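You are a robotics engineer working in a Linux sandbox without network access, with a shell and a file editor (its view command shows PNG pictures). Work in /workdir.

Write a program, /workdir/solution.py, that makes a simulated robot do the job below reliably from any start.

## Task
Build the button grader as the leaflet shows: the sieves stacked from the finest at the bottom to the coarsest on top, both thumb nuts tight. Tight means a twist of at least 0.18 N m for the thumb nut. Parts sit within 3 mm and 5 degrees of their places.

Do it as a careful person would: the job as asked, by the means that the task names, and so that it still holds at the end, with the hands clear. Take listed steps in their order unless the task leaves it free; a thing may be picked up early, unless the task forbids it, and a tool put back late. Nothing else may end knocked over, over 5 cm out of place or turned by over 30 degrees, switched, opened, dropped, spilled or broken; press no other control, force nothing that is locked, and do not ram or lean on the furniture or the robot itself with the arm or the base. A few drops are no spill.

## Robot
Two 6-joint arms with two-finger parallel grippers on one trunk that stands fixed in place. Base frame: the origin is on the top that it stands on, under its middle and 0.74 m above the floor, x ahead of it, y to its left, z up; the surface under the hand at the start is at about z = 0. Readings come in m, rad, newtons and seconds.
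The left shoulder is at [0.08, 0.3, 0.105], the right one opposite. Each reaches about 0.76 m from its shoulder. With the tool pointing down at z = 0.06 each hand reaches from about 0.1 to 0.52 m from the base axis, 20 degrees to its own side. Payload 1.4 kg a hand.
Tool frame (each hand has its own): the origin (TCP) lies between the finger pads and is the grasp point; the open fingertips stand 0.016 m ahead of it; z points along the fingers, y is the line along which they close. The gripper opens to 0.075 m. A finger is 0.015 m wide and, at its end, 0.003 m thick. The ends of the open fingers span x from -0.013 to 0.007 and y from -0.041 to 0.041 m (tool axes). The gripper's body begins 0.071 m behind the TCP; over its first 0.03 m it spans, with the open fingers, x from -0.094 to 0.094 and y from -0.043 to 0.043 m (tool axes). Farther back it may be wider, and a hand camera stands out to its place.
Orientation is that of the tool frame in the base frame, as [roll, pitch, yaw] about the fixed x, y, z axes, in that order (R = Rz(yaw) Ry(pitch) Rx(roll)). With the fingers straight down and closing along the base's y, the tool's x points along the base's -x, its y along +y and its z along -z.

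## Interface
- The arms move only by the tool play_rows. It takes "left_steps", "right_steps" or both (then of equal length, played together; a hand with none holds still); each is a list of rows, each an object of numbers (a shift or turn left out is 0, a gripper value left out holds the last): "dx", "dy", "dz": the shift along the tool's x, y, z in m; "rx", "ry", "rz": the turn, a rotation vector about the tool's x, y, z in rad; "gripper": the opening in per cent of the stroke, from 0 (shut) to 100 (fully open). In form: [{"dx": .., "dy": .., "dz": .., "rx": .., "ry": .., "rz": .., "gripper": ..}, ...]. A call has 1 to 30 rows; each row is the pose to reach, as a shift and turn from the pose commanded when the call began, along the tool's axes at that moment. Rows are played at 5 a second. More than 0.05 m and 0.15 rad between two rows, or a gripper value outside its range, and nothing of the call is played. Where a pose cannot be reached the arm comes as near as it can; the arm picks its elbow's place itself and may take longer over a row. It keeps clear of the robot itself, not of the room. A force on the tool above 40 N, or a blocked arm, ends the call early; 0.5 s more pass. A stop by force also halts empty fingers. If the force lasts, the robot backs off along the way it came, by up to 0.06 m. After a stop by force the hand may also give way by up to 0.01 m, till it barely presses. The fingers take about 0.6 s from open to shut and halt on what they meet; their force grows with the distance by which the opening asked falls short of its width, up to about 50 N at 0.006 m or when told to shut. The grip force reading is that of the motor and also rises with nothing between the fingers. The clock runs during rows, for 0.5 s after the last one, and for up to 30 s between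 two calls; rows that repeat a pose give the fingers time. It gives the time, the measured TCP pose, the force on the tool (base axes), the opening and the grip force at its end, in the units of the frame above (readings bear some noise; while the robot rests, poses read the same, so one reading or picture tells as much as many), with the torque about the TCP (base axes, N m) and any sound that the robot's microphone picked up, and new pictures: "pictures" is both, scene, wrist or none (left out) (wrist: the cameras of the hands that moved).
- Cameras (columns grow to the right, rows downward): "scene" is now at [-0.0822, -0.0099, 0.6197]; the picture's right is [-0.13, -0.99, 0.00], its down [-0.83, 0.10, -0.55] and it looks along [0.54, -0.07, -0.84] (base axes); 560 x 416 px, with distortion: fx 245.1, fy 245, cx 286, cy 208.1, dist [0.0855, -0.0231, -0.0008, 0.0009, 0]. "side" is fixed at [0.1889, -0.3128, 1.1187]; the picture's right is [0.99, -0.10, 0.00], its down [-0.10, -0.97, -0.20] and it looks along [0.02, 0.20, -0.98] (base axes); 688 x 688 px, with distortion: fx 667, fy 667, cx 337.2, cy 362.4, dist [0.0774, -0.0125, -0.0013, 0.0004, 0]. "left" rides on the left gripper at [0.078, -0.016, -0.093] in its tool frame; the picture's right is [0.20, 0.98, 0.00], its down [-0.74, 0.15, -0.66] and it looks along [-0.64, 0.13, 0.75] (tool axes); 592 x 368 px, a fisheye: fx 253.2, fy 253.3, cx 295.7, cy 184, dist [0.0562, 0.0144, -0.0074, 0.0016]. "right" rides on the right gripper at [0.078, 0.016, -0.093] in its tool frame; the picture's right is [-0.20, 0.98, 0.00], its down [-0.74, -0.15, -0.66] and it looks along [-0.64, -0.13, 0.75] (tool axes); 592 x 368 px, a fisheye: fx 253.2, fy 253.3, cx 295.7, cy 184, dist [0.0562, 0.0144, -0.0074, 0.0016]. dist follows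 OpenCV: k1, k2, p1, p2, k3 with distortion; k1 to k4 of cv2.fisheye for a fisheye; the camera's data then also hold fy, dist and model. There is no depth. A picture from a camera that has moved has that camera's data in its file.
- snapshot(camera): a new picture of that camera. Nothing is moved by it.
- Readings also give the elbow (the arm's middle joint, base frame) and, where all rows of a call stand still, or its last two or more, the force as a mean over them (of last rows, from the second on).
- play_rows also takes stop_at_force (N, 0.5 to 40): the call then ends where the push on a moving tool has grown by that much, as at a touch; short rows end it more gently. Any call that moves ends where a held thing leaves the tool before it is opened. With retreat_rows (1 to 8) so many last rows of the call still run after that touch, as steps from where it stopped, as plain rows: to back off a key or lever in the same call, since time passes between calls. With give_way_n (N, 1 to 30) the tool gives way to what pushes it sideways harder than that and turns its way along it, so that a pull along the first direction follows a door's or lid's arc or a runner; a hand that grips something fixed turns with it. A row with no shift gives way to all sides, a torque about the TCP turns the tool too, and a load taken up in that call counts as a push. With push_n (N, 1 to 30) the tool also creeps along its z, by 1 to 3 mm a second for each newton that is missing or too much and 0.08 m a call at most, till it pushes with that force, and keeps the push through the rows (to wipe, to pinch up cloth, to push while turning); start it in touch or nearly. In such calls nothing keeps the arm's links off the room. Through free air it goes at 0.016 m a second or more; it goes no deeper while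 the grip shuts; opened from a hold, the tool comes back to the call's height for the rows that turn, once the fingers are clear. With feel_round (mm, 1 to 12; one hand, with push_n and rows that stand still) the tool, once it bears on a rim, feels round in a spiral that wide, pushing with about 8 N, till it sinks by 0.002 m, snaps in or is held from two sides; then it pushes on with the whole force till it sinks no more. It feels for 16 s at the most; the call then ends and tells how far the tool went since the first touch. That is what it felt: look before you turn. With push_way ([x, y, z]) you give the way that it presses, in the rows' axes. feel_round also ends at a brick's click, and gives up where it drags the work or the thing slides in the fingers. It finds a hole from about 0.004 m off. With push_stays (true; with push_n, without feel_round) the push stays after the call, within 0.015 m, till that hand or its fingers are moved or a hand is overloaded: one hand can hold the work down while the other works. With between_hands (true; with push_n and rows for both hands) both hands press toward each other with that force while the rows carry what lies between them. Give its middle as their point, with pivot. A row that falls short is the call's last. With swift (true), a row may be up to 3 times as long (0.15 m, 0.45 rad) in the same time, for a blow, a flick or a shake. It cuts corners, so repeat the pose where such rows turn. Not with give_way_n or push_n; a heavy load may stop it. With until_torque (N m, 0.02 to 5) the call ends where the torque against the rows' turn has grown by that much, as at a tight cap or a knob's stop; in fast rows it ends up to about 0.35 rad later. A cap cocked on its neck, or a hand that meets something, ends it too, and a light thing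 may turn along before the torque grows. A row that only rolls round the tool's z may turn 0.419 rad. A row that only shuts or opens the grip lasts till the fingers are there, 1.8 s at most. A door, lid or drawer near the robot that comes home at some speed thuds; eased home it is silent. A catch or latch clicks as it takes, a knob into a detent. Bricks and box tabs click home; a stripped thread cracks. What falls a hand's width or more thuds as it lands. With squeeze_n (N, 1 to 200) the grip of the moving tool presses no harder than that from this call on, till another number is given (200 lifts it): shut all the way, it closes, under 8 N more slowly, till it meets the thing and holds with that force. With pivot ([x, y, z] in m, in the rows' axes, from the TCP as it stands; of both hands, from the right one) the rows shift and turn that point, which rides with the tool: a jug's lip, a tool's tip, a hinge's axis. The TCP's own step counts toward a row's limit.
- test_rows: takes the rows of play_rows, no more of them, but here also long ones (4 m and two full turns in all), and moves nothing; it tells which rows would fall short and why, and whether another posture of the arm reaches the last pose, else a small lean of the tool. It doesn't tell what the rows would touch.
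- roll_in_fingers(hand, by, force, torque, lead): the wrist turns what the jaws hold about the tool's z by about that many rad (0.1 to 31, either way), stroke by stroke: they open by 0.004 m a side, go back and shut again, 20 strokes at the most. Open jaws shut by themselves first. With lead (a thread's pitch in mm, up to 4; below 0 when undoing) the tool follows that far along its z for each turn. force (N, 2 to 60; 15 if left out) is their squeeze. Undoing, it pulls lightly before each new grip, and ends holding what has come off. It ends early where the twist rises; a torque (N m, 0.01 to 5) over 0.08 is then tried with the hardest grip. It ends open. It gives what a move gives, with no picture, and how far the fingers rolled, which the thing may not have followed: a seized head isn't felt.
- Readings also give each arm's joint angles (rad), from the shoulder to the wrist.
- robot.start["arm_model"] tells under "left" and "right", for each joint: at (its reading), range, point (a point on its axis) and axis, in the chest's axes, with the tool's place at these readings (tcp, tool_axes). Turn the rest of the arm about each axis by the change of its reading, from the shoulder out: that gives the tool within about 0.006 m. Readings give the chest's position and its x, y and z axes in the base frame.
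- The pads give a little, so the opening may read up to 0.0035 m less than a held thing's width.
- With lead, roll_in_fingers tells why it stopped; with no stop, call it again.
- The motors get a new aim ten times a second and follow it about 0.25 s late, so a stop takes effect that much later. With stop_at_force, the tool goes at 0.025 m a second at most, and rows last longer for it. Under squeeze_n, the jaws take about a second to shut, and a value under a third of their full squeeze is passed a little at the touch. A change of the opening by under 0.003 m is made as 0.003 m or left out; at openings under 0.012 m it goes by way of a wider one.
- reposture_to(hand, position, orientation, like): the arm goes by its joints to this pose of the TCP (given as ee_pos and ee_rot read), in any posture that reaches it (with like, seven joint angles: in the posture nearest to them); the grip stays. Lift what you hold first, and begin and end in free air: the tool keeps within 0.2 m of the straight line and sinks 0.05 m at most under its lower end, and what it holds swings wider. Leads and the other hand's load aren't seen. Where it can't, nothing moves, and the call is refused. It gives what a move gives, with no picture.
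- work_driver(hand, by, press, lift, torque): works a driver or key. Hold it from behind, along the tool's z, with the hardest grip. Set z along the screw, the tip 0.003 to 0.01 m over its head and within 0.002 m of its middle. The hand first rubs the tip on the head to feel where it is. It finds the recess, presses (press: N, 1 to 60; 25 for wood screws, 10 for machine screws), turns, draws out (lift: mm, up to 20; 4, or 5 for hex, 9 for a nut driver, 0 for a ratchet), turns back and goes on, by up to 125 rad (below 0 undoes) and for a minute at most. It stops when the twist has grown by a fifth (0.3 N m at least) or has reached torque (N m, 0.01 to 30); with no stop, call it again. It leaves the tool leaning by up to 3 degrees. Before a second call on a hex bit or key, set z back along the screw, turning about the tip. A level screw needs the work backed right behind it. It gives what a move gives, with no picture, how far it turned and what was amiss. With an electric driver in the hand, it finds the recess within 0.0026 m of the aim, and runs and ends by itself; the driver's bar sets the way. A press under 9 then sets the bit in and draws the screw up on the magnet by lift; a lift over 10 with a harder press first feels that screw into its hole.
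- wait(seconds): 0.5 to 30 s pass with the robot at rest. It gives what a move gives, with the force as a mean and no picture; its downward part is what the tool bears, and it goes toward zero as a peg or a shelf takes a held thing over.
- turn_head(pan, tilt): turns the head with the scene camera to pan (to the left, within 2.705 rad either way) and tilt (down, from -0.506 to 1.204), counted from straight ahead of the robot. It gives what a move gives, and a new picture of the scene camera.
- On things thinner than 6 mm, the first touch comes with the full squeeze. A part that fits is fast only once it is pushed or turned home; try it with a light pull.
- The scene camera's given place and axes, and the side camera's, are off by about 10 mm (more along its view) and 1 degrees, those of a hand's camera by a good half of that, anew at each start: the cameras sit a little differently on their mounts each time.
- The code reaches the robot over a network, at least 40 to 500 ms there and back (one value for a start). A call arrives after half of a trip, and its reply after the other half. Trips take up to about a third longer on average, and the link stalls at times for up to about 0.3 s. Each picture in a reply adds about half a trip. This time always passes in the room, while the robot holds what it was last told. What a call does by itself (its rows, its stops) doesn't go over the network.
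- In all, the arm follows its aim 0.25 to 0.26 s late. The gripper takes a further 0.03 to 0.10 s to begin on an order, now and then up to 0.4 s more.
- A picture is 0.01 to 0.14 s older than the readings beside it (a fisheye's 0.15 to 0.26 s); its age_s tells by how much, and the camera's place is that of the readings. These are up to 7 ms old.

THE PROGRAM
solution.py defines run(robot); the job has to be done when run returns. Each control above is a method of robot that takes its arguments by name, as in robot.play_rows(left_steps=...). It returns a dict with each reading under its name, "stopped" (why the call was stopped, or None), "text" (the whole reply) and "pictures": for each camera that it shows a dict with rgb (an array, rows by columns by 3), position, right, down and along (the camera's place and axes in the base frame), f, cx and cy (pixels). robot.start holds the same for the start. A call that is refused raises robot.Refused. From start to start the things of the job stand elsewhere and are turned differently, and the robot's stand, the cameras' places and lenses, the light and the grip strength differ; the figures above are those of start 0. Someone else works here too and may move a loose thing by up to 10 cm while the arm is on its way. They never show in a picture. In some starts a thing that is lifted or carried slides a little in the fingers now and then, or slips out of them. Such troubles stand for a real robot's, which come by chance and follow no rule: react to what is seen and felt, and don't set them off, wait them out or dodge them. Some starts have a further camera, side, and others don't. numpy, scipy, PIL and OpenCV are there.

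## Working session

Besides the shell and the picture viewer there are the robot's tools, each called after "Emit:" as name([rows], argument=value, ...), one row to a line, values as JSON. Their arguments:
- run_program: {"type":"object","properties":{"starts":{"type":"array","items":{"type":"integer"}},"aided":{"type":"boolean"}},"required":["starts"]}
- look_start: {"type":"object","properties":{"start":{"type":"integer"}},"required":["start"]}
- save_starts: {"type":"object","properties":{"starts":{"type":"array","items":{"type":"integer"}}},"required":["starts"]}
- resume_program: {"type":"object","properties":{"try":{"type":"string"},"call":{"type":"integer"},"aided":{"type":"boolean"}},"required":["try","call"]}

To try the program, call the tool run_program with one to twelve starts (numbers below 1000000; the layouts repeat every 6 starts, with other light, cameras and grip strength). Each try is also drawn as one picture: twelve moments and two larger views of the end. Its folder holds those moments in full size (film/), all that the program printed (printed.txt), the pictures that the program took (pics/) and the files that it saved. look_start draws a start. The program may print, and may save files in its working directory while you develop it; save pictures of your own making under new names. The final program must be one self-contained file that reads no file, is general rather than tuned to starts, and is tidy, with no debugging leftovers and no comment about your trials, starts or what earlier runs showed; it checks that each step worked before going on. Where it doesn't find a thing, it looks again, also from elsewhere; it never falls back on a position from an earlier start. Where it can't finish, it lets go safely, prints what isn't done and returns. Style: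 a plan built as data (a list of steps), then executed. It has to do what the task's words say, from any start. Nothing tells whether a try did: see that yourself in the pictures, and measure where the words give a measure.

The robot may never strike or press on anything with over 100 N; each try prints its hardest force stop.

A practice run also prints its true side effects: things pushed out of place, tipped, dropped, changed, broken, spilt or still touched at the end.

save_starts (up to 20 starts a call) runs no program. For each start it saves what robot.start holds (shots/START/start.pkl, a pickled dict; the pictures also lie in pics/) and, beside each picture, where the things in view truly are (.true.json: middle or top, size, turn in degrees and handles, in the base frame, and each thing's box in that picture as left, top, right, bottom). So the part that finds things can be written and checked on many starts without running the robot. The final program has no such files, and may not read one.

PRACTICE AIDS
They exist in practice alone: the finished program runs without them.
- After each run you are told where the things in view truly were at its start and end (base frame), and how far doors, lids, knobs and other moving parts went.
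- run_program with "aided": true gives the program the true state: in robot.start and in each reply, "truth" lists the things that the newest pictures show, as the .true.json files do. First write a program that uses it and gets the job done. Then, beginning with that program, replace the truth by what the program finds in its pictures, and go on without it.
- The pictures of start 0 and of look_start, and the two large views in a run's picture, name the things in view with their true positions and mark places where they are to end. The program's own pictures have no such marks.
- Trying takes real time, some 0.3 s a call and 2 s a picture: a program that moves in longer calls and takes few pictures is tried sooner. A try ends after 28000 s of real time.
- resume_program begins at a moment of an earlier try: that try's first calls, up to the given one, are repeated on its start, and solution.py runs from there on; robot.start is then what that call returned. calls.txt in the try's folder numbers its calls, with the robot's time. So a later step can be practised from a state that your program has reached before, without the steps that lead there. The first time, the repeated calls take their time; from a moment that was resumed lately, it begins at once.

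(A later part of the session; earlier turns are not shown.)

View /workdir/view/m.png

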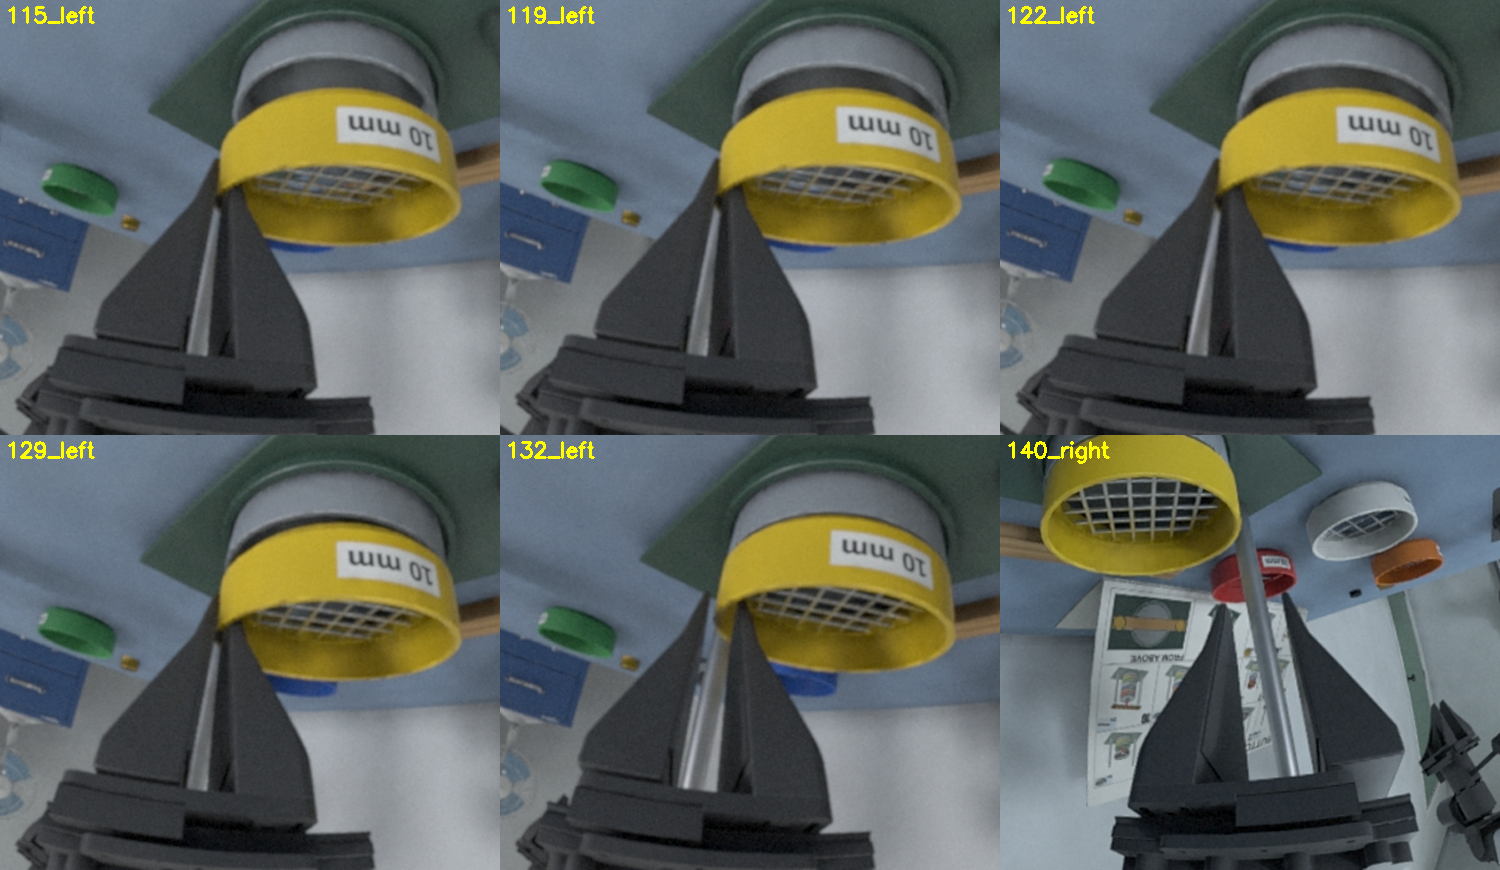

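Emit:
run_program(starts=[1070,2171,3272,4373,5474,6575,70001,81002,92003,103004,214005,325006])

```text
start 1070: the program ran to its end; ended at 1734 s after 903 calls; force stops 0; side effects: none; picture: runs/035_start1070/film.png
truly, at the start (base frame, m): grader base middle [0.281, -0.058, 0.118], turned -89.0 degrees; catch pan middle [0.191, -0.259, 0.013], turned -67.0 degrees; sieve middle [0.368, 0.26, 0.015], turned -117.0 degrees; sieve middle [0.21, -0.407, 0.015], turned -95.0 degrees; sieve middle [0.217, 0.121, 0.015], turned -95.0 degrees; sieve middle [0.413, -0.253, 0.015], turned -77.0 degrees; sieve middle [0.18, 0.249, 0.015], turned -80.0 degrees; sieve middle [0.368, 0.13, 0.015], turned -72.0 degrees; grader lid middle [0.394, -0.392, 0.014], turned -94.0 degrees; clamp bar middle [0.446, -0.055, 0.007], turned -77.0 degrees; rubber washer middle [0.346, 0.388, 0.005], turned -84.0 degrees; rubber washer middle [0.492, -0.457, 0.005], turned -102.0 degrees; thumb nut middle [0.248, 0.367, 0.009], turned -75.0 degrees; thumb nut middle [0.304, -0.5, 0.009], turned -120.0 degrees; leaflet middle [0.576, 0.311, 0.133], turned -90.0 degrees
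truly, at the end (base frame, m): grader base middle [0.28, -0.057, 0.118], turned -90.0 degrees; catch pan middle [0.28, -0.057, 0.022], turned -10.0 degrees; sieve middle [0.28, -0.057, 0.044], turned -160.0 degrees; sieve middle [0.28, -0.056, 0.068], turned 23.0 degrees; sieve middle [0.279, -0.056, 0.092], turned -110.0 degrees; sieve middle [0.28, -0.056, 0.116], turned -32.0 degrees; sieve middle [0.279, -0.056, 0.14], turned -137.0 degrees; sieve middle [0.28, -0.057, 0.164], turned -99.0 degrees; grader lid middle [0.28, -0.057, 0.187], turned -34.0 degrees; clamp bar middle [0.28, -0.058, 0.209], turned -90.0 degrees; rubber washer middle [0.28, 0.029, 0.221], turned 180.0 degrees; rubber washer middle [0.282, -0.143, 0.221], turned -27.0 degrees; thumb nut middle [0.28, 0.029, 0.235], turned -152.0 degrees; thumb nut middle [0.281, -0.143, 0.235], turned -36.0 degrees; leaflet middle [0.576, 0.311, 0.133], turned -90.0 degrees
truly, parts that move: light switch rocker turns from -7 (shut) to 7 (open) degrees: 7 at the start, 7 to 7 on the way, 7 at the end
Trying to stack the yellow sieve: the yellow sieve is no longer where it was.
The grader is built.

start 2171: the program ran to its end; ended at 2010 s after 1005 calls; force stops 0; side effects: none; picture: runs/035_start2171/film.png
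truly, at the start (base frame, m): grader base middle [0.282, -0.072, 0.118], turned -91.0 degrees; catch pan middle [0.248, -0.253, 0.013], turned -96.0 degrees; sieve middle [0.368, 0.26, 0.015], turned -117.0 degrees; sieve middle [0.212, -0.4, 0.015], turned -100.0 degrees; sieve middle [0.228, 0.121, 0.015], turned -87.0 degrees; sieve middle [0.426, -0.24, 0.015], turned -75.0 degrees; sieve middle [0.224, 0.295, 0.015], turned -91.0 degrees; sieve middle [0.368, 0.13, 0.015], turned -72.0 degrees; grader lid middle [0.398, -0.384, 0.014], turned -72.0 degrees; clamp bar middle [0.398, -0.06, 0.007], turned -90.0 degrees; rubber washer middle [0.345, 0.406, 0.005], turned -60.0 degrees; rubber washer middle [0.394, -0.494, 0.005], turned -129.0 degrees; thumb nut middle [0.28, 0.383, 0.009], turned -71.0 degrees; thumb nut middle [0.315, -0.502, 0.009], turned -75.0 degrees; leaflet middle [0.548, 0.197, 0.133], turned -90.0 degrees
truly, at the end (base frame, m): grader base middle [0.28, -0.073, 0.118], turned -90.0 degrees; catch pan middle [0.28, -0.072, 0.022], turned -113.0 degrees; sieve middle [0.28, -0.072, 0.044], turned -129.0 degrees; sieve middle [0.28, -0.072, 0.068], turned 1.0 degrees; sieve middle [0.279, -0.072, 0.092], turned -86.0 degrees; sieve middle [0.28, -0.072, 0.116], turned -65.0 degrees; sieve middle [0.281, -0.072, 0.14], turned -168.0 degrees; sieve middle [0.281, -0.072, 0.164], turned -107.0 degrees; grader lid middle [0.281, -0.072, 0.187], turned -15.0 degrees; clamp bar middle [0.281, -0.073, 0.21], turned -90.0 degrees; rubber washer middle [0.281, 0.013, 0.221], turned -149.0 degrees; rubber washer middle [0.28, -0.159, 0.221], turned -46.0 degrees; thumb nut middle [0.281, 0.013, 0.235], turned -145.0 degrees; thumb nut middle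 [0.28, -0.159, 0.235], turned 8.0 degrees; leaflet middle [0.548, 0.197, 0.133], turned -90.0 degrees
truly, parts that move: light switch rocker turns from -7 (shut) to 7 (open) degrees: 7 at the start, 7 to 7 on the way, 7 at the end
Trying to stack the yellow sieve: the yellow sieve cannot be lined up with its place.
Trying to start the left nut: the left nut is no longer seen in the fingers.
The grader is built.

start 3272: the program ran to its end; ended at 1655 s after 870 calls; force stops 0; side effects: none; picture: runs/035_start3272/film.png
truly, at the start (base frame, m): grader base middle [0.281, -0.058, 0.118], turned -89.0 degrees; catch pan middle [0.191, -0.259, 0.013], turned -67.0 degrees; sieve middle [0.368, 0.26, 0.015], turned -117.0 degrees; sieve middle [0.21, -0.407, 0.015], turned -95.0 degrees; sieve middle [0.217, 0.121, 0.015], turned -95.0 degrees; sieve middle [0.413, -0.253, 0.015], turned -77.0 degrees; sieve middle [0.18, 0.249, 0.015], turned -80.0 degrees; sieve middle [0.368, 0.13, 0.015], turned -72.0 degrees; grader lid middle [0.394, -0.392, 0.014], turned -94.0 degrees; clamp bar middle [0.446, -0.055, 0.007], turned -77.0 degrees; rubber washer middle [0.346, 0.388, 0.005], turned -84.0 degrees; rubber washer middle [0.492, -0.457, 0.005], turned -102.0 degrees; thumb nut middle [0.248, 0.367, 0.009], turned -75.0 degrees; thumb nut middle [0.304, -0.5, 0.009], turned -120.0 degrees; leaflet middle [0.576, 0.311, 0.133], turned -90.0 degrees
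truly, at the end (base frame, m): grader base middle [0.281, -0.057, 0.118], turned -89.0 degrees; catch pan middle [0.28, -0.057, 0.022], turned -11.0 degrees; sieve middle [0.28, -0.057, 0.044], turned -163.0 degrees; sieve middle [0.28, -0.058, 0.068], turned 21.0 degrees; sieve middle [0.28, -0.058, 0.092], turned -94.0 degrees; sieve middle [0.28, -0.058, 0.116], turned -32.0 degrees; sieve middle [0.281, -0.058, 0.14], turned -139.0 degrees; sieve middle [0.282, -0.058, 0.164], turned -98.0 degrees; grader lid middle [0.282, -0.058, 0.187], turned -34.0 degrees; clamp bar middle [0.28, -0.058, 0.209], turned -89.0 degrees; rubber washer middle [0.279, 0.029, 0.221], turned -179.0 degrees; rubber washer middle [0.282, -0.144, 0.221], turned -12.0 degrees; thumb nut middle [0.28, 0.029, 0.235], turned -167.0 degrees; thumb nut middle [0.282, -0.143, 0.235], turned -31.0 degrees; leaflet middle [0.576, 0.311, 0.133], turned -90.0 degrees
truly, parts that move: light switch rocker turns from -7 (shut) to 7 (open) degrees: 7 at the start, 7 to 7 on the way, 7 at the end
The grader is built.

start 4373: the program ran to its end; ended at 1905 s after 983 calls; force stops 0; side effects: none; picture: runs/035_start4373/film.png
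truly, at the start (base frame, m): grader base middle [0.282, -0.072, 0.118], turned -91.0 degrees; catch pan middle [0.248, -0.253, 0.013], turned -96.0 degrees; sieve middle [0.368, 0.26, 0.015], turned -117.0 degrees; sieve middle [0.212, -0.4, 0.015], turned -100.0 degrees; sieve middle [0.228, 0.121, 0.015], turned -87.0 degrees; sieve middle [0.426, -0.24, 0.015], turned -75.0 degrees; sieve middle [0.224, 0.295, 0.015], turned -91.0 degrees; sieve middle [0.368, 0.13, 0.015], turned -72.0 degrees; grader lid middle [0.398, -0.384, 0.014], turned -72.0 degrees; clamp bar middle [0.398, -0.06, 0.007], turned -90.0 degrees; rubber washer middle [0.345, 0.406, 0.005], turned -60.0 degrees; rubber washer middle [0.394, -0.494, 0.005], turned -129.0 degrees; thumb nut middle [0.28, 0.383, 0.009], turned -71.0 degrees; thumb nut middle [0.315, -0.502, 0.009], turned -75.0 degrees; leaflet middle [0.548, 0.197, 0.133], turned -90.0 degrees
truly, at the end (base frame, m): grader base middle [0.281, -0.072, 0.118], turned -91.0 degrees; catch pan middle [0.28, -0.072, 0.022], turned -114.0 degrees; sieve middle [0.279, -0.072, 0.044], turned -146.0 degrees; sieve middle [0.279, -0.073, 0.068], turned 2.0 degrees; sieve middle [0.279, -0.072, 0.092], turned -88.0 degrees; sieve middle [0.28, -0.071, 0.116], turned -49.0 degrees; sieve middle [0.28, -0.071, 0.14], turned -168.0 degrees; sieve middle [0.281, -0.071, 0.164], turned -100.0 degrees; grader lid middle [0.281, -0.071, 0.187], turned -15.0 degrees; clamp bar middle [0.28, -0.073, 0.209], turned -91.0 degrees; rubber washer middle [0.283, 0.013, 0.221], turned -115.0 degrees; rubber washer middle [0.28, -0.158, 0.221], turned -28.0 degrees; thumb nut middle [0.282, 0.014, 0.235], turned -145.0 degrees; thumb nut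 middle [0.279, -0.158, 0.235], turned 13.0 degrees; leaflet middle [0.548, 0.197, 0.133], turned -90.0 degrees
truly, parts that move: light switch rocker turns from -7 (shut) to 7 (open) degrees: 7 at the start, 7 to 7 on the way, 7 at the end
Trying to put the left washer on: the left washer cannot be lined up with its place.
Trying to start the right nut: the right nut is no longer where it was.
The grader is built.

start 5474: the program ran to its end; ended at 1821 s after 969 calls; force stops 0; side effects: none; picture: runs/035_start5474/film.png
truly, at the start (base frame, m): grader base middle [0.281, -0.058, 0.118], turned -89.0 degrees; catch pan middle [0.191, -0.259, 0.013], turned -67.0 degrees; sieve middle [0.368, 0.26, 0.015], turned -117.0 degrees; sieve middle [0.21, -0.407, 0.015], turned -95.0 degrees; sieve middle [0.217, 0.121, 0.015], turned -95.0 degrees; sieve middle [0.413, -0.253, 0.015], turned -77.0 degrees; sieve middle [0.18, 0.249, 0.015], turned -80.0 degrees; sieve middle [0.368, 0.13, 0.015], turned -72.0 degrees; grader lid middle [0.394, -0.392, 0.014], turned -94.0 degrees; clamp bar middle [0.446, -0.055, 0.007], turned -77.0 degrees; rubber washer middle [0.346, 0.388, 0.005], turned -84.0 degrees; rubber washer middle [0.492, -0.457, 0.005], turned -102.0 degrees; thumb nut middle [0.248, 0.367, 0.009], turned -75.0 degrees; thumb nut middle [0.304, -0.5, 0.009], turned -120.0 degrees; leaflet middle [0.576, 0.311, 0.133], turned -90.0 degrees
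truly, at the end (base frame, m): grader base middle [0.281, -0.057, 0.118], turned -90.0 degrees; catch pan middle [0.281, -0.057, 0.022], turned -11.0 degrees; sieve middle [0.281, -0.057, 0.044], turned -161.0 degrees; sieve middle [0.281, -0.057, 0.068], turned 23.0 degrees; sieve middle [0.281, -0.057, 0.092], turned -124.0 degrees; sieve middle [0.28, -0.058, 0.116], turned -33.0 degrees; sieve middle [0.28, -0.057, 0.14], turned -108.0 degrees; sieve middle [0.281, -0.057, 0.164], turned -85.0 degrees; grader lid middle [0.281, -0.056, 0.187], turned -20.0 degrees; clamp bar middle [0.28, -0.057, 0.209], turned -89.0 degrees; rubber washer middle [0.28, 0.028, 0.221], turned 165.0 degrees; rubber washer middle [0.281, -0.144, 0.221], turned -8.0 degrees; thumb nut middle [0.28, 0.029, 0.235], turned -149.0 degrees; thumb nut middle [0.281, -0.143, 0.235], turned -34.0 degrees; leaflet middle [0.576, 0.311, 0.133], turned -90.0 degrees
truly, parts that move: light switch rocker turns from -7 (shut) to 7 (open) degrees: 7 at the start, 7 to 7 on the way, 7 at the end
Trying to stack the orange sieve: the orange sieve is no longer where it was.
Trying to put the lid on: the lid is no longer seen in the fingers.
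Trying to put the lid on: the lid is no longer seen in the fingers.
The grader is built.

start 6575: the program ran to its end; ended at 2407 s after 1185 calls; force stops 0; side effects: none; picture: runs/035_start6575/film.png
truly, at the start (base frame, m): grader base middle [0.282, -0.072, 0.118], turned -91.0 degrees; catch pan middle [0.248, -0.253, 0.013], turned -96.0 degrees; sieve middle [0.368, 0.26, 0.015], turned -117.0 degrees; sieve middle [0.212, -0.4, 0.015], turned -100.0 degrees; sieve middle [0.228, 0.121, 0.015], turned -87.0 degrees; sieve middle [0.426, -0.24, 0.015], turned -75.0 degrees; sieve middle [0.224, 0.295, 0.015], turned -91.0 degrees; sieve middle [0.368, 0.13, 0.015], turned -72.0 degrees; grader lid middle [0.398, -0.384, 0.014], turned -72.0 degrees; clamp bar middle [0.398, -0.06, 0.007], turned -90.0 degrees; rubber washer middle [0.345, 0.406, 0.005], turned -60.0 degrees; rubber washer middle [0.394, -0.494, 0.005], turned -129.0 degrees; thumb nut middle [0.28, 0.383, 0.009], turned -71.0 degrees; thumb nut middle [0.315, -0.502, 0.009], turned -75.0 degrees; leaflet middle [0.548, 0.197, 0.133], turned -90.0 degrees
truly, at the end (base frame, m): grader base middle [0.282, -0.072, 0.118], turned -91.0 degrees; catch pan middle [0.281, -0.072, 0.022], turned -115.0 degrees; sieve middle [0.28, -0.072, 0.044], turned -150.0 degrees; sieve middle [0.28, -0.072, 0.068], turned 5.0 degrees; sieve middle [0.28, -0.073, 0.092], turned -85.0 degrees; sieve middle [0.28, -0.073, 0.116], turned -47.0 degrees; sieve middle [0.281, -0.073, 0.14], turned -167.0 degrees; sieve middle [0.281, -0.073, 0.164], turned -99.0 degrees; grader lid middle [0.281, -0.072, 0.187], turned -14.0 degrees; clamp bar middle [0.281, -0.073,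 0.209], turned -91.0 degrees; rubber washer middle [0.284, 0.014, 0.221], turned -157.0 degrees; rubber washer middle [0.281, -0.159, 0.221], turned -44.0 degrees; thumb nut middle [0.283, 0.014, 0.235], turned -133.0 degrees; thumb nut middle [0.281, -0.158, 0.235], turned 7.0 degrees; leaflet middle [0.548, 0.197, 0.133], turned -90.0 degrees
truly, parts that move: light switch rocker turns from -7 (shut) to 7 (open) degrees: 7 at the start, 7 to 7 on the way, 7 at the end
Trying to put the bar over the studs: the bar does not go over its stud.
Trying to put the bar over the studs: the bar does not go over its stud.
The grader is built.

start 70001: the program ran to its end; ended at 1646 s after 883 calls; force stops 0; side effects: none; picture: runs/035_start70001/film.png
truly, at the start (base frame, m): grader base middle [0.282, -0.072, 0.118], turned -91.0 degrees; catch pan middle [0.248, -0.253, 0.013], turned -96.0 degrees; sieve middle [0.368, 0.26, 0.015], turned -117.0 degrees; sieve middle [0.212, -0.4, 0.015], turned -100.0 degrees; sieve middle [0.228, 0.121, 0.015], turned -87.0 degrees; sieve middle [0.426, -0.24, 0.015], turned -75.0 degrees; sieve middle [0.224, 0.295, 0.015], turned -91.0 degrees; sieve middle [0.368, 0.13, 0.015], turned -72.0 degrees; grader lid middle [0.398, -0.384, 0.014], turned -72.0 degrees; clamp bar middle [0.398, -0.06, 0.007], turned -90.0 degrees; rubber washer middle [0.345, 0.406, 0.005], turned -60.0 degrees; rubber washer middle [0.394, -0.494, 0.005], turned -129.0 degrees; thumb nut middle [0.28, 0.383, 0.009], turned -71.0 degrees; thumb nut middle [0.315, -0.502, 0.009], turned -75.0 degrees; leaflet middle [0.548, 0.197, 0.133], turned -90.0 degrees
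truly, at the end (base frame, m): grader base middle [0.282, -0.072, 0.118], turned -92.0 degrees; catch pan middle [0.282, -0.072, 0.022], turned -116.0 degrees; sieve middle [0.282, -0.073, 0.044], turned -148.0 degrees; sieve middle [0.281, -0.072, 0.068], turned 1.0 degrees; sieve middle [0.281, -0.072, 0.092], turned -89.0 degrees; sieve middle [0.281, -0.071, 0.116], turned -50.0 degrees; sieve middle [0.282, -0.071, 0.14], turned -167.0 degrees; sieve middle [0.282, -0.072, 0.164], turned -101.0 degrees; grader lid middle [0.283, -0.072, 0.187], turned -15.0 degrees; clamp bar middle [0.282, -0.072, 0.209], turned -91.0 degrees; rubber washer middle [0.284, 0.013, 0.221], turned -154.0 degrees; rubber washer middle [0.279, -0.158, 0.221], turned -38.0 degrees; thumb nut middle [0.284, 0.014, 0.235], turned -147.0 degrees; thumb nut middle [0.28, -0.158, 0.235], turned 10.0 degrees; leaflet middle [0.548, 0.197, 0.133], turned -90.0 degrees
truly, parts that move: light switch rocker turns from -7 (shut) to 7 (open) degrees: 7 at the start, 7 to 7 on the way, 7 at the end
The grader is built.

start 81002: the program ran to its end; ended at 1727 s after 892 calls; force stops 0; side effects: none; picture: runs/035_start81002/film.png
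truly, at the start (base frame, m): grader base middle [0.281, -0.058, 0.118], turned -89.0 degrees; catch pan middle [0.191, -0.259, 0.013], turned -67.0 degrees; sieve middle [0.368, 0.26, 0.015], turned -117.0 degrees; sieve middle [0.21, -0.407, 0.015], turned -95.0 degrees; sieve middle [0.217, 0.121, 0.015], turned -95.0 degrees; sieve middle [0.413, -0.253, 0.015], turned -77.0 degrees; sieve middle [0.18, 0.249, 0.015], turned -80.0 degrees; sieve middle [0.368, 0.13, 0.015], turned -72.0 degrees; grader lid middle [0.394, -0.392, 0.014], turned -94.0 degrees; clamp bar middle [0.446, -0.055, 0.007], turned -77.0 degrees; rubber washer middle [0.346, 0.388, 0.005], turned -84.0 degrees; rubber washer middle [0.492, -0.457, 0.005], turned -102.0 degrees; thumb nut middle [0.248, 0.367, 0.009], turned -75.0 degrees; thumb nut middle [0.304, -0.5, 0.009], turned -120.0 degrees; leaflet middle [0.576, 0.311, 0.133], turned -90.0 degrees
truly, at the end (base frame, m): grader base middle [0.28, -0.057, 0.118], turned -89.0 degrees; catch pan middle [0.279, -0.057, 0.022], turned -9.0 degrees; sieve middle [0.279, -0.057, 0.044], turned -160.0 degrees; sieve middle [0.278, -0.057, 0.068], turned 22.0 degrees; sieve middle [0.278, -0.057, 0.092], turned -94.0 degrees; sieve middle [0.278, -0.057, 0.116], turned -33.0 degrees; sieve middle [0.279, -0.057, 0.14], turned -139.0 degrees; sieve middle [0.279, -0.056, 0.164], turned -95.0 degrees; grader lid middle [0.279, -0.056, 0.187], turned -34.0 degrees; clamp bar middle [0.28, -0.057, 0.209], turned -89.0 degrees; rubber washer middle [0.277, 0.029, 0.221], turned -179.0 degrees; rubber washer middle [0.282, -0.143, 0.221], turned -15.0 degrees; thumb nut middle [0.278, 0.029, 0.235], turned -149.0 degrees; thumb nut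 middle [0.282, -0.143, 0.235], turned -33.0 degrees; leaflet middle [0.576, 0.311, 0.133], turned -90.0 degrees
truly, parts that move: light switch rocker turns from -7 (shut) to 7 (open) degrees: 7 at the start, 7 to 7 on the way, 7 at the end
The grader is built.

start 92003: the program ran to its end; ended at 2532 s after 1178 calls; force stops 0; side effects: none; picture: runs/035_start92003/film.png
truly, at the start (base frame, m): grader base middle [0.282, -0.072, 0.118], turned -91.0 degrees; catch pan middle [0.248, -0.253, 0.013], turned -96.0 degrees; sieve middle [0.368, 0.26, 0.015], turned -117.0 degrees; sieve middle [0.212, -0.4, 0.015], turned -100.0 degrees; sieve middle [0.228, 0.121, 0.015], turned -87.0 degrees; sieve middle [0.426, -0.24, 0.015], turned -75.0 degrees; sieve middle [0.224, 0.295, 0.015], turned -91.0 degrees; sieve middle [0.368, 0.13, 0.015], turned -72.0 degrees; grader lid middle [0.398, -0.384, 0.014], turned -72.0 degrees; clamp bar middle [0.398, -0.06, 0.007], turned -90.0 degrees; rubber washer middle [0.345, 0.406, 0.005], turned -60.0 degrees; rubber washer middle [0.394, -0.494, 0.005], turned -129.0 degrees; thumb nut middle [0.28, 0.383, 0.009], turned -71.0 degrees; thumb nut middle [0.315, -0.502, 0.009], turned -75.0 degrees; leaflet middle [0.548, 0.197, 0.133], turned -90.0 degrees
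truly, at the end (base frame, m): grader base middle [0.281, -0.072, 0.118], turned -91.0 degrees; catch pan middle [0.28, -0.072, 0.022], turned -114.0 degrees; sieve middle [0.28, -0.072, 0.044], turned -147.0 degrees; sieve middle [0.279, -0.072, 0.068], turned 0.0 degrees; sieve middle [0.28, -0.072, 0.092], turned -87.0 degrees; sieve middle [0.28, -0.072, 0.116], turned -13.0 degrees; sieve middle [0.28, -0.071, 0.14], turned -169.0 degrees; sieve middle [0.28, -0.072, 0.164], turned -104.0 degrees; grader lid middle [0.281, -0.072, 0.187], turned -15.0 degrees; clamp bar middle [0.281, -0.072, 0.209], turned -91.0 degrees; rubber washer middle [0.283, 0.013, 0.221], turned -151.0 degrees; rubber washer middle [0.281, -0.158, 0.221], turned -35.0 degrees; thumb nut middle [0.282, 0.014, 0.235], turned -129.0 degrees; thumb nut middle [0.28, -0.158, 0.235], turned 10.0 degrees; leaflet middle [0.548, 0.197, 0.133], turned -90.0 degrees
truly, parts that move: light switch rocker turns from -7 (shut) to 7 (open) degrees: 7 at the start, 7 to 7 on the way, 7 at the end
Trying to stack the green sieve: the green sieve is no longer seen in the fingers.
Trying to stack the blue sieve: the blue sieve is no longer where it was.
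Trying to put the bar over the studs: the bar is no longer where it was.
Trying to tighten the left nut: the left nut does not come tight at its seat.
The grader is built.

start 103004: the program ran to its end; ended at 2123 s after 937 calls; force stops 0; side effects: none; picture: runs/035_start103004/film.png
truly, at the start (base frame, m): grader base middle [0.281, -0.058, 0.118], turned -89.0 degrees; catch pan middle [0.191, -0.259, 0.013], turned -67.0 degrees; sieve middle [0.368, 0.26, 0.015], turned -117.0 degrees; sieve middle [0.21, -0.407, 0.015], turned -95.0 degrees; sieve middle [0.217, 0.121, 0.015], turned -95.0 degrees; sieve middle [0.413, -0.253, 0.015], turned -77.0 degrees; sieve middle [0.18, 0.249, 0.015], turned -80.0 degrees; sieve middle [0.368, 0.13, 0.015], turned -72.0 degrees; grader lid middle [0.394, -0.392, 0.014], turned -94.0 degrees; clamp bar middle [0.446, -0.055, 0.007], turned -77.0 degrees; rubber washer middle [0.346, 0.388, 0.005], turned -84.0 degrees; rubber washer middle [0.492, -0.457, 0.005], turned -102.0 degrees; thumb nut middle [0.248, 0.367, 0.009], turned -75.0 degrees; thumb nut middle [0.304, -0.5, 0.009], turned -120.0 degrees; leaflet middle [0.576, 0.311, 0.133], turned -90.0 degrees
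truly, at the end (base frame, m): grader base middle [0.28, -0.058, 0.118], turned -89.0 degrees; catch pan middle [0.279, -0.058, 0.022], turned -10.0 degrees; sieve middle [0.279, -0.058, 0.044], turned -162.0 degrees; sieve middle [0.28, -0.058, 0.068], turned 22.0 degrees; sieve middle [0.279, -0.057, 0.092], turned -94.0 degrees; sieve middle [0.279, -0.057, 0.116], turned -32.0 degrees; sieve middle [0.279, -0.057, 0.14], turned -137.0 degrees; sieve middle [0.279, -0.057, 0.164], turned -99.0 degrees; grader lid middle [0.278, -0.058, 0.187], turned -34.0 degrees; clamp bar middle [0.279, -0.057, 0.209], turned -89.0 degrees; rubber washer middle [0.278, 0.028, 0.221], turned -179.0 degrees; rubber washer middle [0.282, -0.144, 0.221], turned -25.0 degrees; thumb nut middle [0.278, 0.028, 0.235], turned -147.0 degrees; thumb nut middle [0.281, -0.144, 0.235], turned -33.0 degrees; leaflet middle [0.576, 0.311, 0.133], turned -90.0 degrees
truly, parts that move: light switch rocker turns from -7 (shut) to 7 (open) degrees: 7 at the start, 7 to 7 on the way, 7 at the end
Trying to put the right washer on: the right washer is no longer where it was.
The grader is built.

start 214005: the program ran to its end; ended at 1674 s after 904 calls; force stops 0; side effects: none; picture: runs/035_start214005/film.png
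truly, at the start (base frame, m): grader base middle [0.235, -0.069, 0.118], turned -93.0 degrees; catch pan middle [0.207, -0.255, 0.013], turned -96.0 degrees; sieve middle [0.368, 0.26, 0.015], turned -117.0 degrees; sieve middle [0.21, -0.388, 0.015], turned -101.0 degrees; sieve middle [0.233, 0.13, 0.015], turned -99.0 degrees; sieve middle [0.505, -0.119, 0.015], turned -107.0 degrees; sieve middle [0.219, 0.296, 0.015], turned -76.0 degrees; sieve middle [0.373, 0.131, 0.015], turned -76.0 degrees; grader lid middle [0.37, -0.364, 0.014], turned -63.0 degrees; clamp bar middle [0.383, -0.15, 0.007], turned -91.0 degrees; rubber washer middle [0.383, 0.36, 0.005], turned -91.0 degrees; rubber washer middle [0.523, -0.388, 0.005], turned -124.0 degrees; thumb nut middle [0.326, 0.399, 0.009], turned -83.0 degrees; thumb nut middle [0.2, -0.483, 0.009], turned -76.0 degrees; leaflet middle [0.556, 0.263, 0.133], turned -90.0 degrees
truly, at the end (base frame, m): grader base middle [0.235, -0.069, 0.118], turned -93.0 degrees; catch pan middle [0.235, -0.068, 0.022], turned -55.0 degrees; sieve middle [0.234, -0.069, 0.044], turned -164.0 degrees; sieve middle [0.234, -0.069, 0.068], turned -2.0 degrees; sieve middle [0.234, -0.069, 0.092], turned -116.0 degrees; sieve middle [0.233, -0.069, 0.116], turned -86.0 degrees; sieve middle [0.233, -0.069, 0.14], turned -157.0 degrees; sieve middle [0.233, -0.07, 0.164], turned -109.0 degrees; grader lid middle [0.234, -0.07, 0.187], turned 21.0 degrees; clamp bar middle [0.235, -0.069, 0.209], turned -92.0 degrees; rubber washer middle [0.239, 0.017, 0.221], turned -175.0 degrees; rubber washer middle [0.232, -0.155, 0.221], turned -38.0 degrees; thumb nut middle [0.239, 0.017, 0.235], turned -148.0 degrees; thumb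 nut middle [0.231, -0.155, 0.235], turned 54.0 degrees; leaflet middle [0.556, 0.263, 0.133], turned -90.0 degrees
truly, parts that move: light switch rocker turns from -7 (shut) to 7 (open) degrees: 7 at the start, 7 to 7 on the way, 7 at the end
Trying to put the lid on: the lid is no longer where it was.
The grader is built.

start 325006: the program ran to its end; ended at 1742 s after 927 calls; force stops 0; side effects: none; picture: runs/035_start325006/film.png
truly, at the start (base frame, m): grader base middle [0.327, 0.084, 0.118], turned -82.0 degrees; catch pan middle [0.145, 0.019, 0.013], turned -97.0 degrees; sieve middle [0.418, 0.41, 0.015], turned -117.0 degrees; sieve middle [0.171, -0.245, 0.015], turned -90.0 degrees; sieve middle [0.281, 0.279, 0.015], turned -88.0 degrees; sieve middle [0.49, -0.094, 0.015], turned -74.0 degrees; sieve middle [0.199, 0.406, 0.015], turned -82.0 degrees; sieve middle [0.418, 0.28, 0.015], turned -72.0 degrees; grader lid middle [0.427, -0.231, 0.014], turned -98.0 degrees; clamp bar middle [0.453, 0.088, 0.007], turned -92.0 degrees; rubber washer middle [0.361, 0.558, 0.005], turned -116.0 degrees; rubber washer middle [0.325, -0.284, 0.005], turned -111.0 degrees; thumb nut middle [0.263, 0.511, 0.009], turned -121.0 degrees; thumb nut middle [0.245, -0.355, 0.009], turned -121.0 degrees; leaflet middle [0.615, 0.366, 0.133], turned -94.0 degrees
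truly, at the end (base frame, m): grader base middle [0.327, 0.084, 0.118], turned -82.0 degrees; catch pan middle [0.327, 0.084, 0.022], turned -71.0 degrees; sieve middle [0.327, 0.085, 0.044], turned 150.0 degrees; sieve middle [0.327, 0.085, 0.068], turned -25.0 degrees; sieve middle [0.327, 0.084, 0.092], turned -78.0 degrees; sieve middle [0.327, 0.084, 0.116], turned -36.0 degrees; sieve middle [0.328, 0.084, 0.14], turned 170.0 degrees; sieve middle [0.328, 0.084, 0.164], turned -106.0 degrees; grader lid middle [0.328, 0.084, 0.187], turned -78.0 degrees; clamp bar middle [0.328, 0.084, 0.21], turned -82.0 degrees; rubber washer middle [0.316, 0.17, 0.221], turned 118.0 degrees; rubber washer middle [0.339, -0.001, 0.221], turned -22.0 degrees; thumb nut middle [0.316, 0.169, 0.235], turned -171.0 degrees; thumb nut middle [0.339, -0.001, 0.235], turned -54.0 degrees; leaflet middle [0.615, 0.366, 0.133], turned -94.0 degrees
truly, parts that move: light switch rocker turns from -7 (shut) to 7 (open) degrees: 7 at the start, 7 to 7 on the way, 7 at the end
Trying to start the right nut: the right nut is no longer where it was.
The grader is built.
```

```bash
cd /workdir; sed -n '/STEP 16/,/STEP 17/p' runs/033_start53/log.txt | grep -E 'turned|nut true' | tail -24 | cut -c1-170
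```

```text
[789 1447s]    nut true [0.284, 0.014, 0.237] -17.0 base [0.283, -0.072, 0.118] -91.0
[791 1456s]    turned 25 0.21 [ 8.0 -4.0 17.0] [-8.8  2.1 -3.2] 1.38 0.66
[795 1462s]    nut true [0.284, 0.014, 0.237] -125.0 base [0.283, -0.072, 0.118] -91.0
[798 1472s]    turned 25 0.21 [11.0  4.0 17.0] [-8.4  0.9 -2.2] 0.89 0.97
[802 1478s]    nut true [0.284, 0.014, 0.237] 177.0 base [0.283, -0.072, 0.118] -91.0
[806 1488s]    turned 25 0.17 [10.0  6.0 14.0] [-8.7  2.5 -1.3] 0.66 1.03
[810 1494s]    nut true [0.284, 0.014, 0.236] 118.0 base [0.283, -0.072, 0.118] -91.0
[812 1502s]    turned 25 0.19 [ 9.0  1.0 17.0] [-8.9  1.7 -2.2] 0.48 0.83
[816 1508s]    nut true [0.284, 0.014, 0.236] 61.0 base [0.283, -0.072, 0.118] -91.0
[818 1516s]    turned 25 0.18 [11.0  9.0 15.0] [-9.4  2.3 -1.8] 0.27 1.16
[822 1522s]    nut true [0.284, 0.014, 0.236] 1.0 base [0.283, -0.072, 0.118] -91.0
[826 1532s]    turned 25 0.21 [10.0  6.0 18.0] [-7.2  1.3 -0.3] 0.15 0.13
[830 1539s]    nut true [0.284, 0.014, 0.236] -59.0 base [0.283, -0.072, 0.118] -91.0
[834 1550s]    turned 25 0.26 [14.0 -2.0 23.0] [-8.7  0.9 -2.9] -0.03 0.5
[838 1556s]    nut true [0.284, 0.014, 0.235] -117.0 base [0.283, -0.072, 0.118] -91.0
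[841 1565s]    turned 25 0.28 [  7.0 -11.0  24.0] [-10.4   1.5  -3.3] -0.23 0.52
[845 1571s]    nut true [0.284, 0.014, 0.235] -128.0 base [0.283, -0.072, 0.118] -91.0
[848 1579s]    turned 33 0.31 [ 6.0 -2.0 30.0] [-9.4  2.0 -2.8] -0.19 1.33
[852 1584s]    nut true [0.284, 0.014, 0.235] -129.0 base [0.283, -0.072, 0.118] -91.0
[855 1592s]    turned 37 0.42 [  8.0 -15.0  39.0] [-9.7  1.2 -2.3] -0.18 1.21
[859 1598s]    nut true [0.284, 0.014, 0.235] -133.0 base [0.283, -0.072, 0.118] -91.0
[862 1606s]    turned 41 0.46 [ 11.0 -18.0  43.0] [-9.3  0.9 -2.1] -0.25 1.25
[866 1611s]    nut true [0.284, 0.014, 0.235] -133.0 base [0.283, -0.072, 0.118] -91.0
[869 1620s]    turned 41 0.44 [  9.0 -16.0  40.0] [-9.3  1.9 -1.4] -0.23 1.8
```

```bash
cd /workdir && cat > dev/ix.py <<'EOF'
import sys,glob
def index(run):
    calls=[l.split() for l in open(f'/workdir/runs/{run}/calls.txt')]
    snaps=[(int(c[0]),float(c[1])) for c in calls if c[3]=='snapshot']
    fs=sorted((f.split('/')[-1] for f in glob.glob(f'/workdir/runs/{run}/pics/*.png')),key=lambda f:int(f.split('_')[0]))
    fs=[f for f in fs if not f.startswith('000_')]
    k=next(i for i,f in enumerate(fs) if 'scene' in f); del fs[k]
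    return [(c,t,f) for (c,t),f in zip(snaps,fs)]
if __name__=='__main__':
    import cv2,numpy as np
    run,a,b=sys.argv[1],float(sys.argv[2]),float(sys.argv[3]); step=int(sys.argv[4]) if len(sys.argv)>4 else 1
    ims=[]
    for c,t,f in [x for x in index(run) if a<=x[1]<=b][::step][:30]:
        im=cv2.resize(cv2.imread(f'/workdir/runs/{run}/pics/{f}'),(592,368))[0:330,110:480]; im=cv2.resize(im,None,fx=.72,fy=.72,interpolation=cv2.INTER_AREA)
        im=(255*(im/255.)**0.75).astype(np.uint8); cv2.putText(im,f'{t:.0f}s {f[:-4]}',(3,14),0,0.45,(0,255,255),1); ims.append(im)
    while len(ims)%6: ims.append(0*ims[0])
    cv2.imwrite('/workdir/view/'+(sys.argv[5] if len(sys.argv)>5 else 'm')+'.png',np.vstack([np.hstack(ims[i:i+6]) for i in range(0,len(ims),6)]))
EOF
python3 dev/ix.py 035_start5474 440 620 1 m1; python3 dev/ix.py 035_start92003 130 270 1 m2; python3 dev/ix.py 035_start6575 480 1100 3 m3
```

```text
(no output)
```

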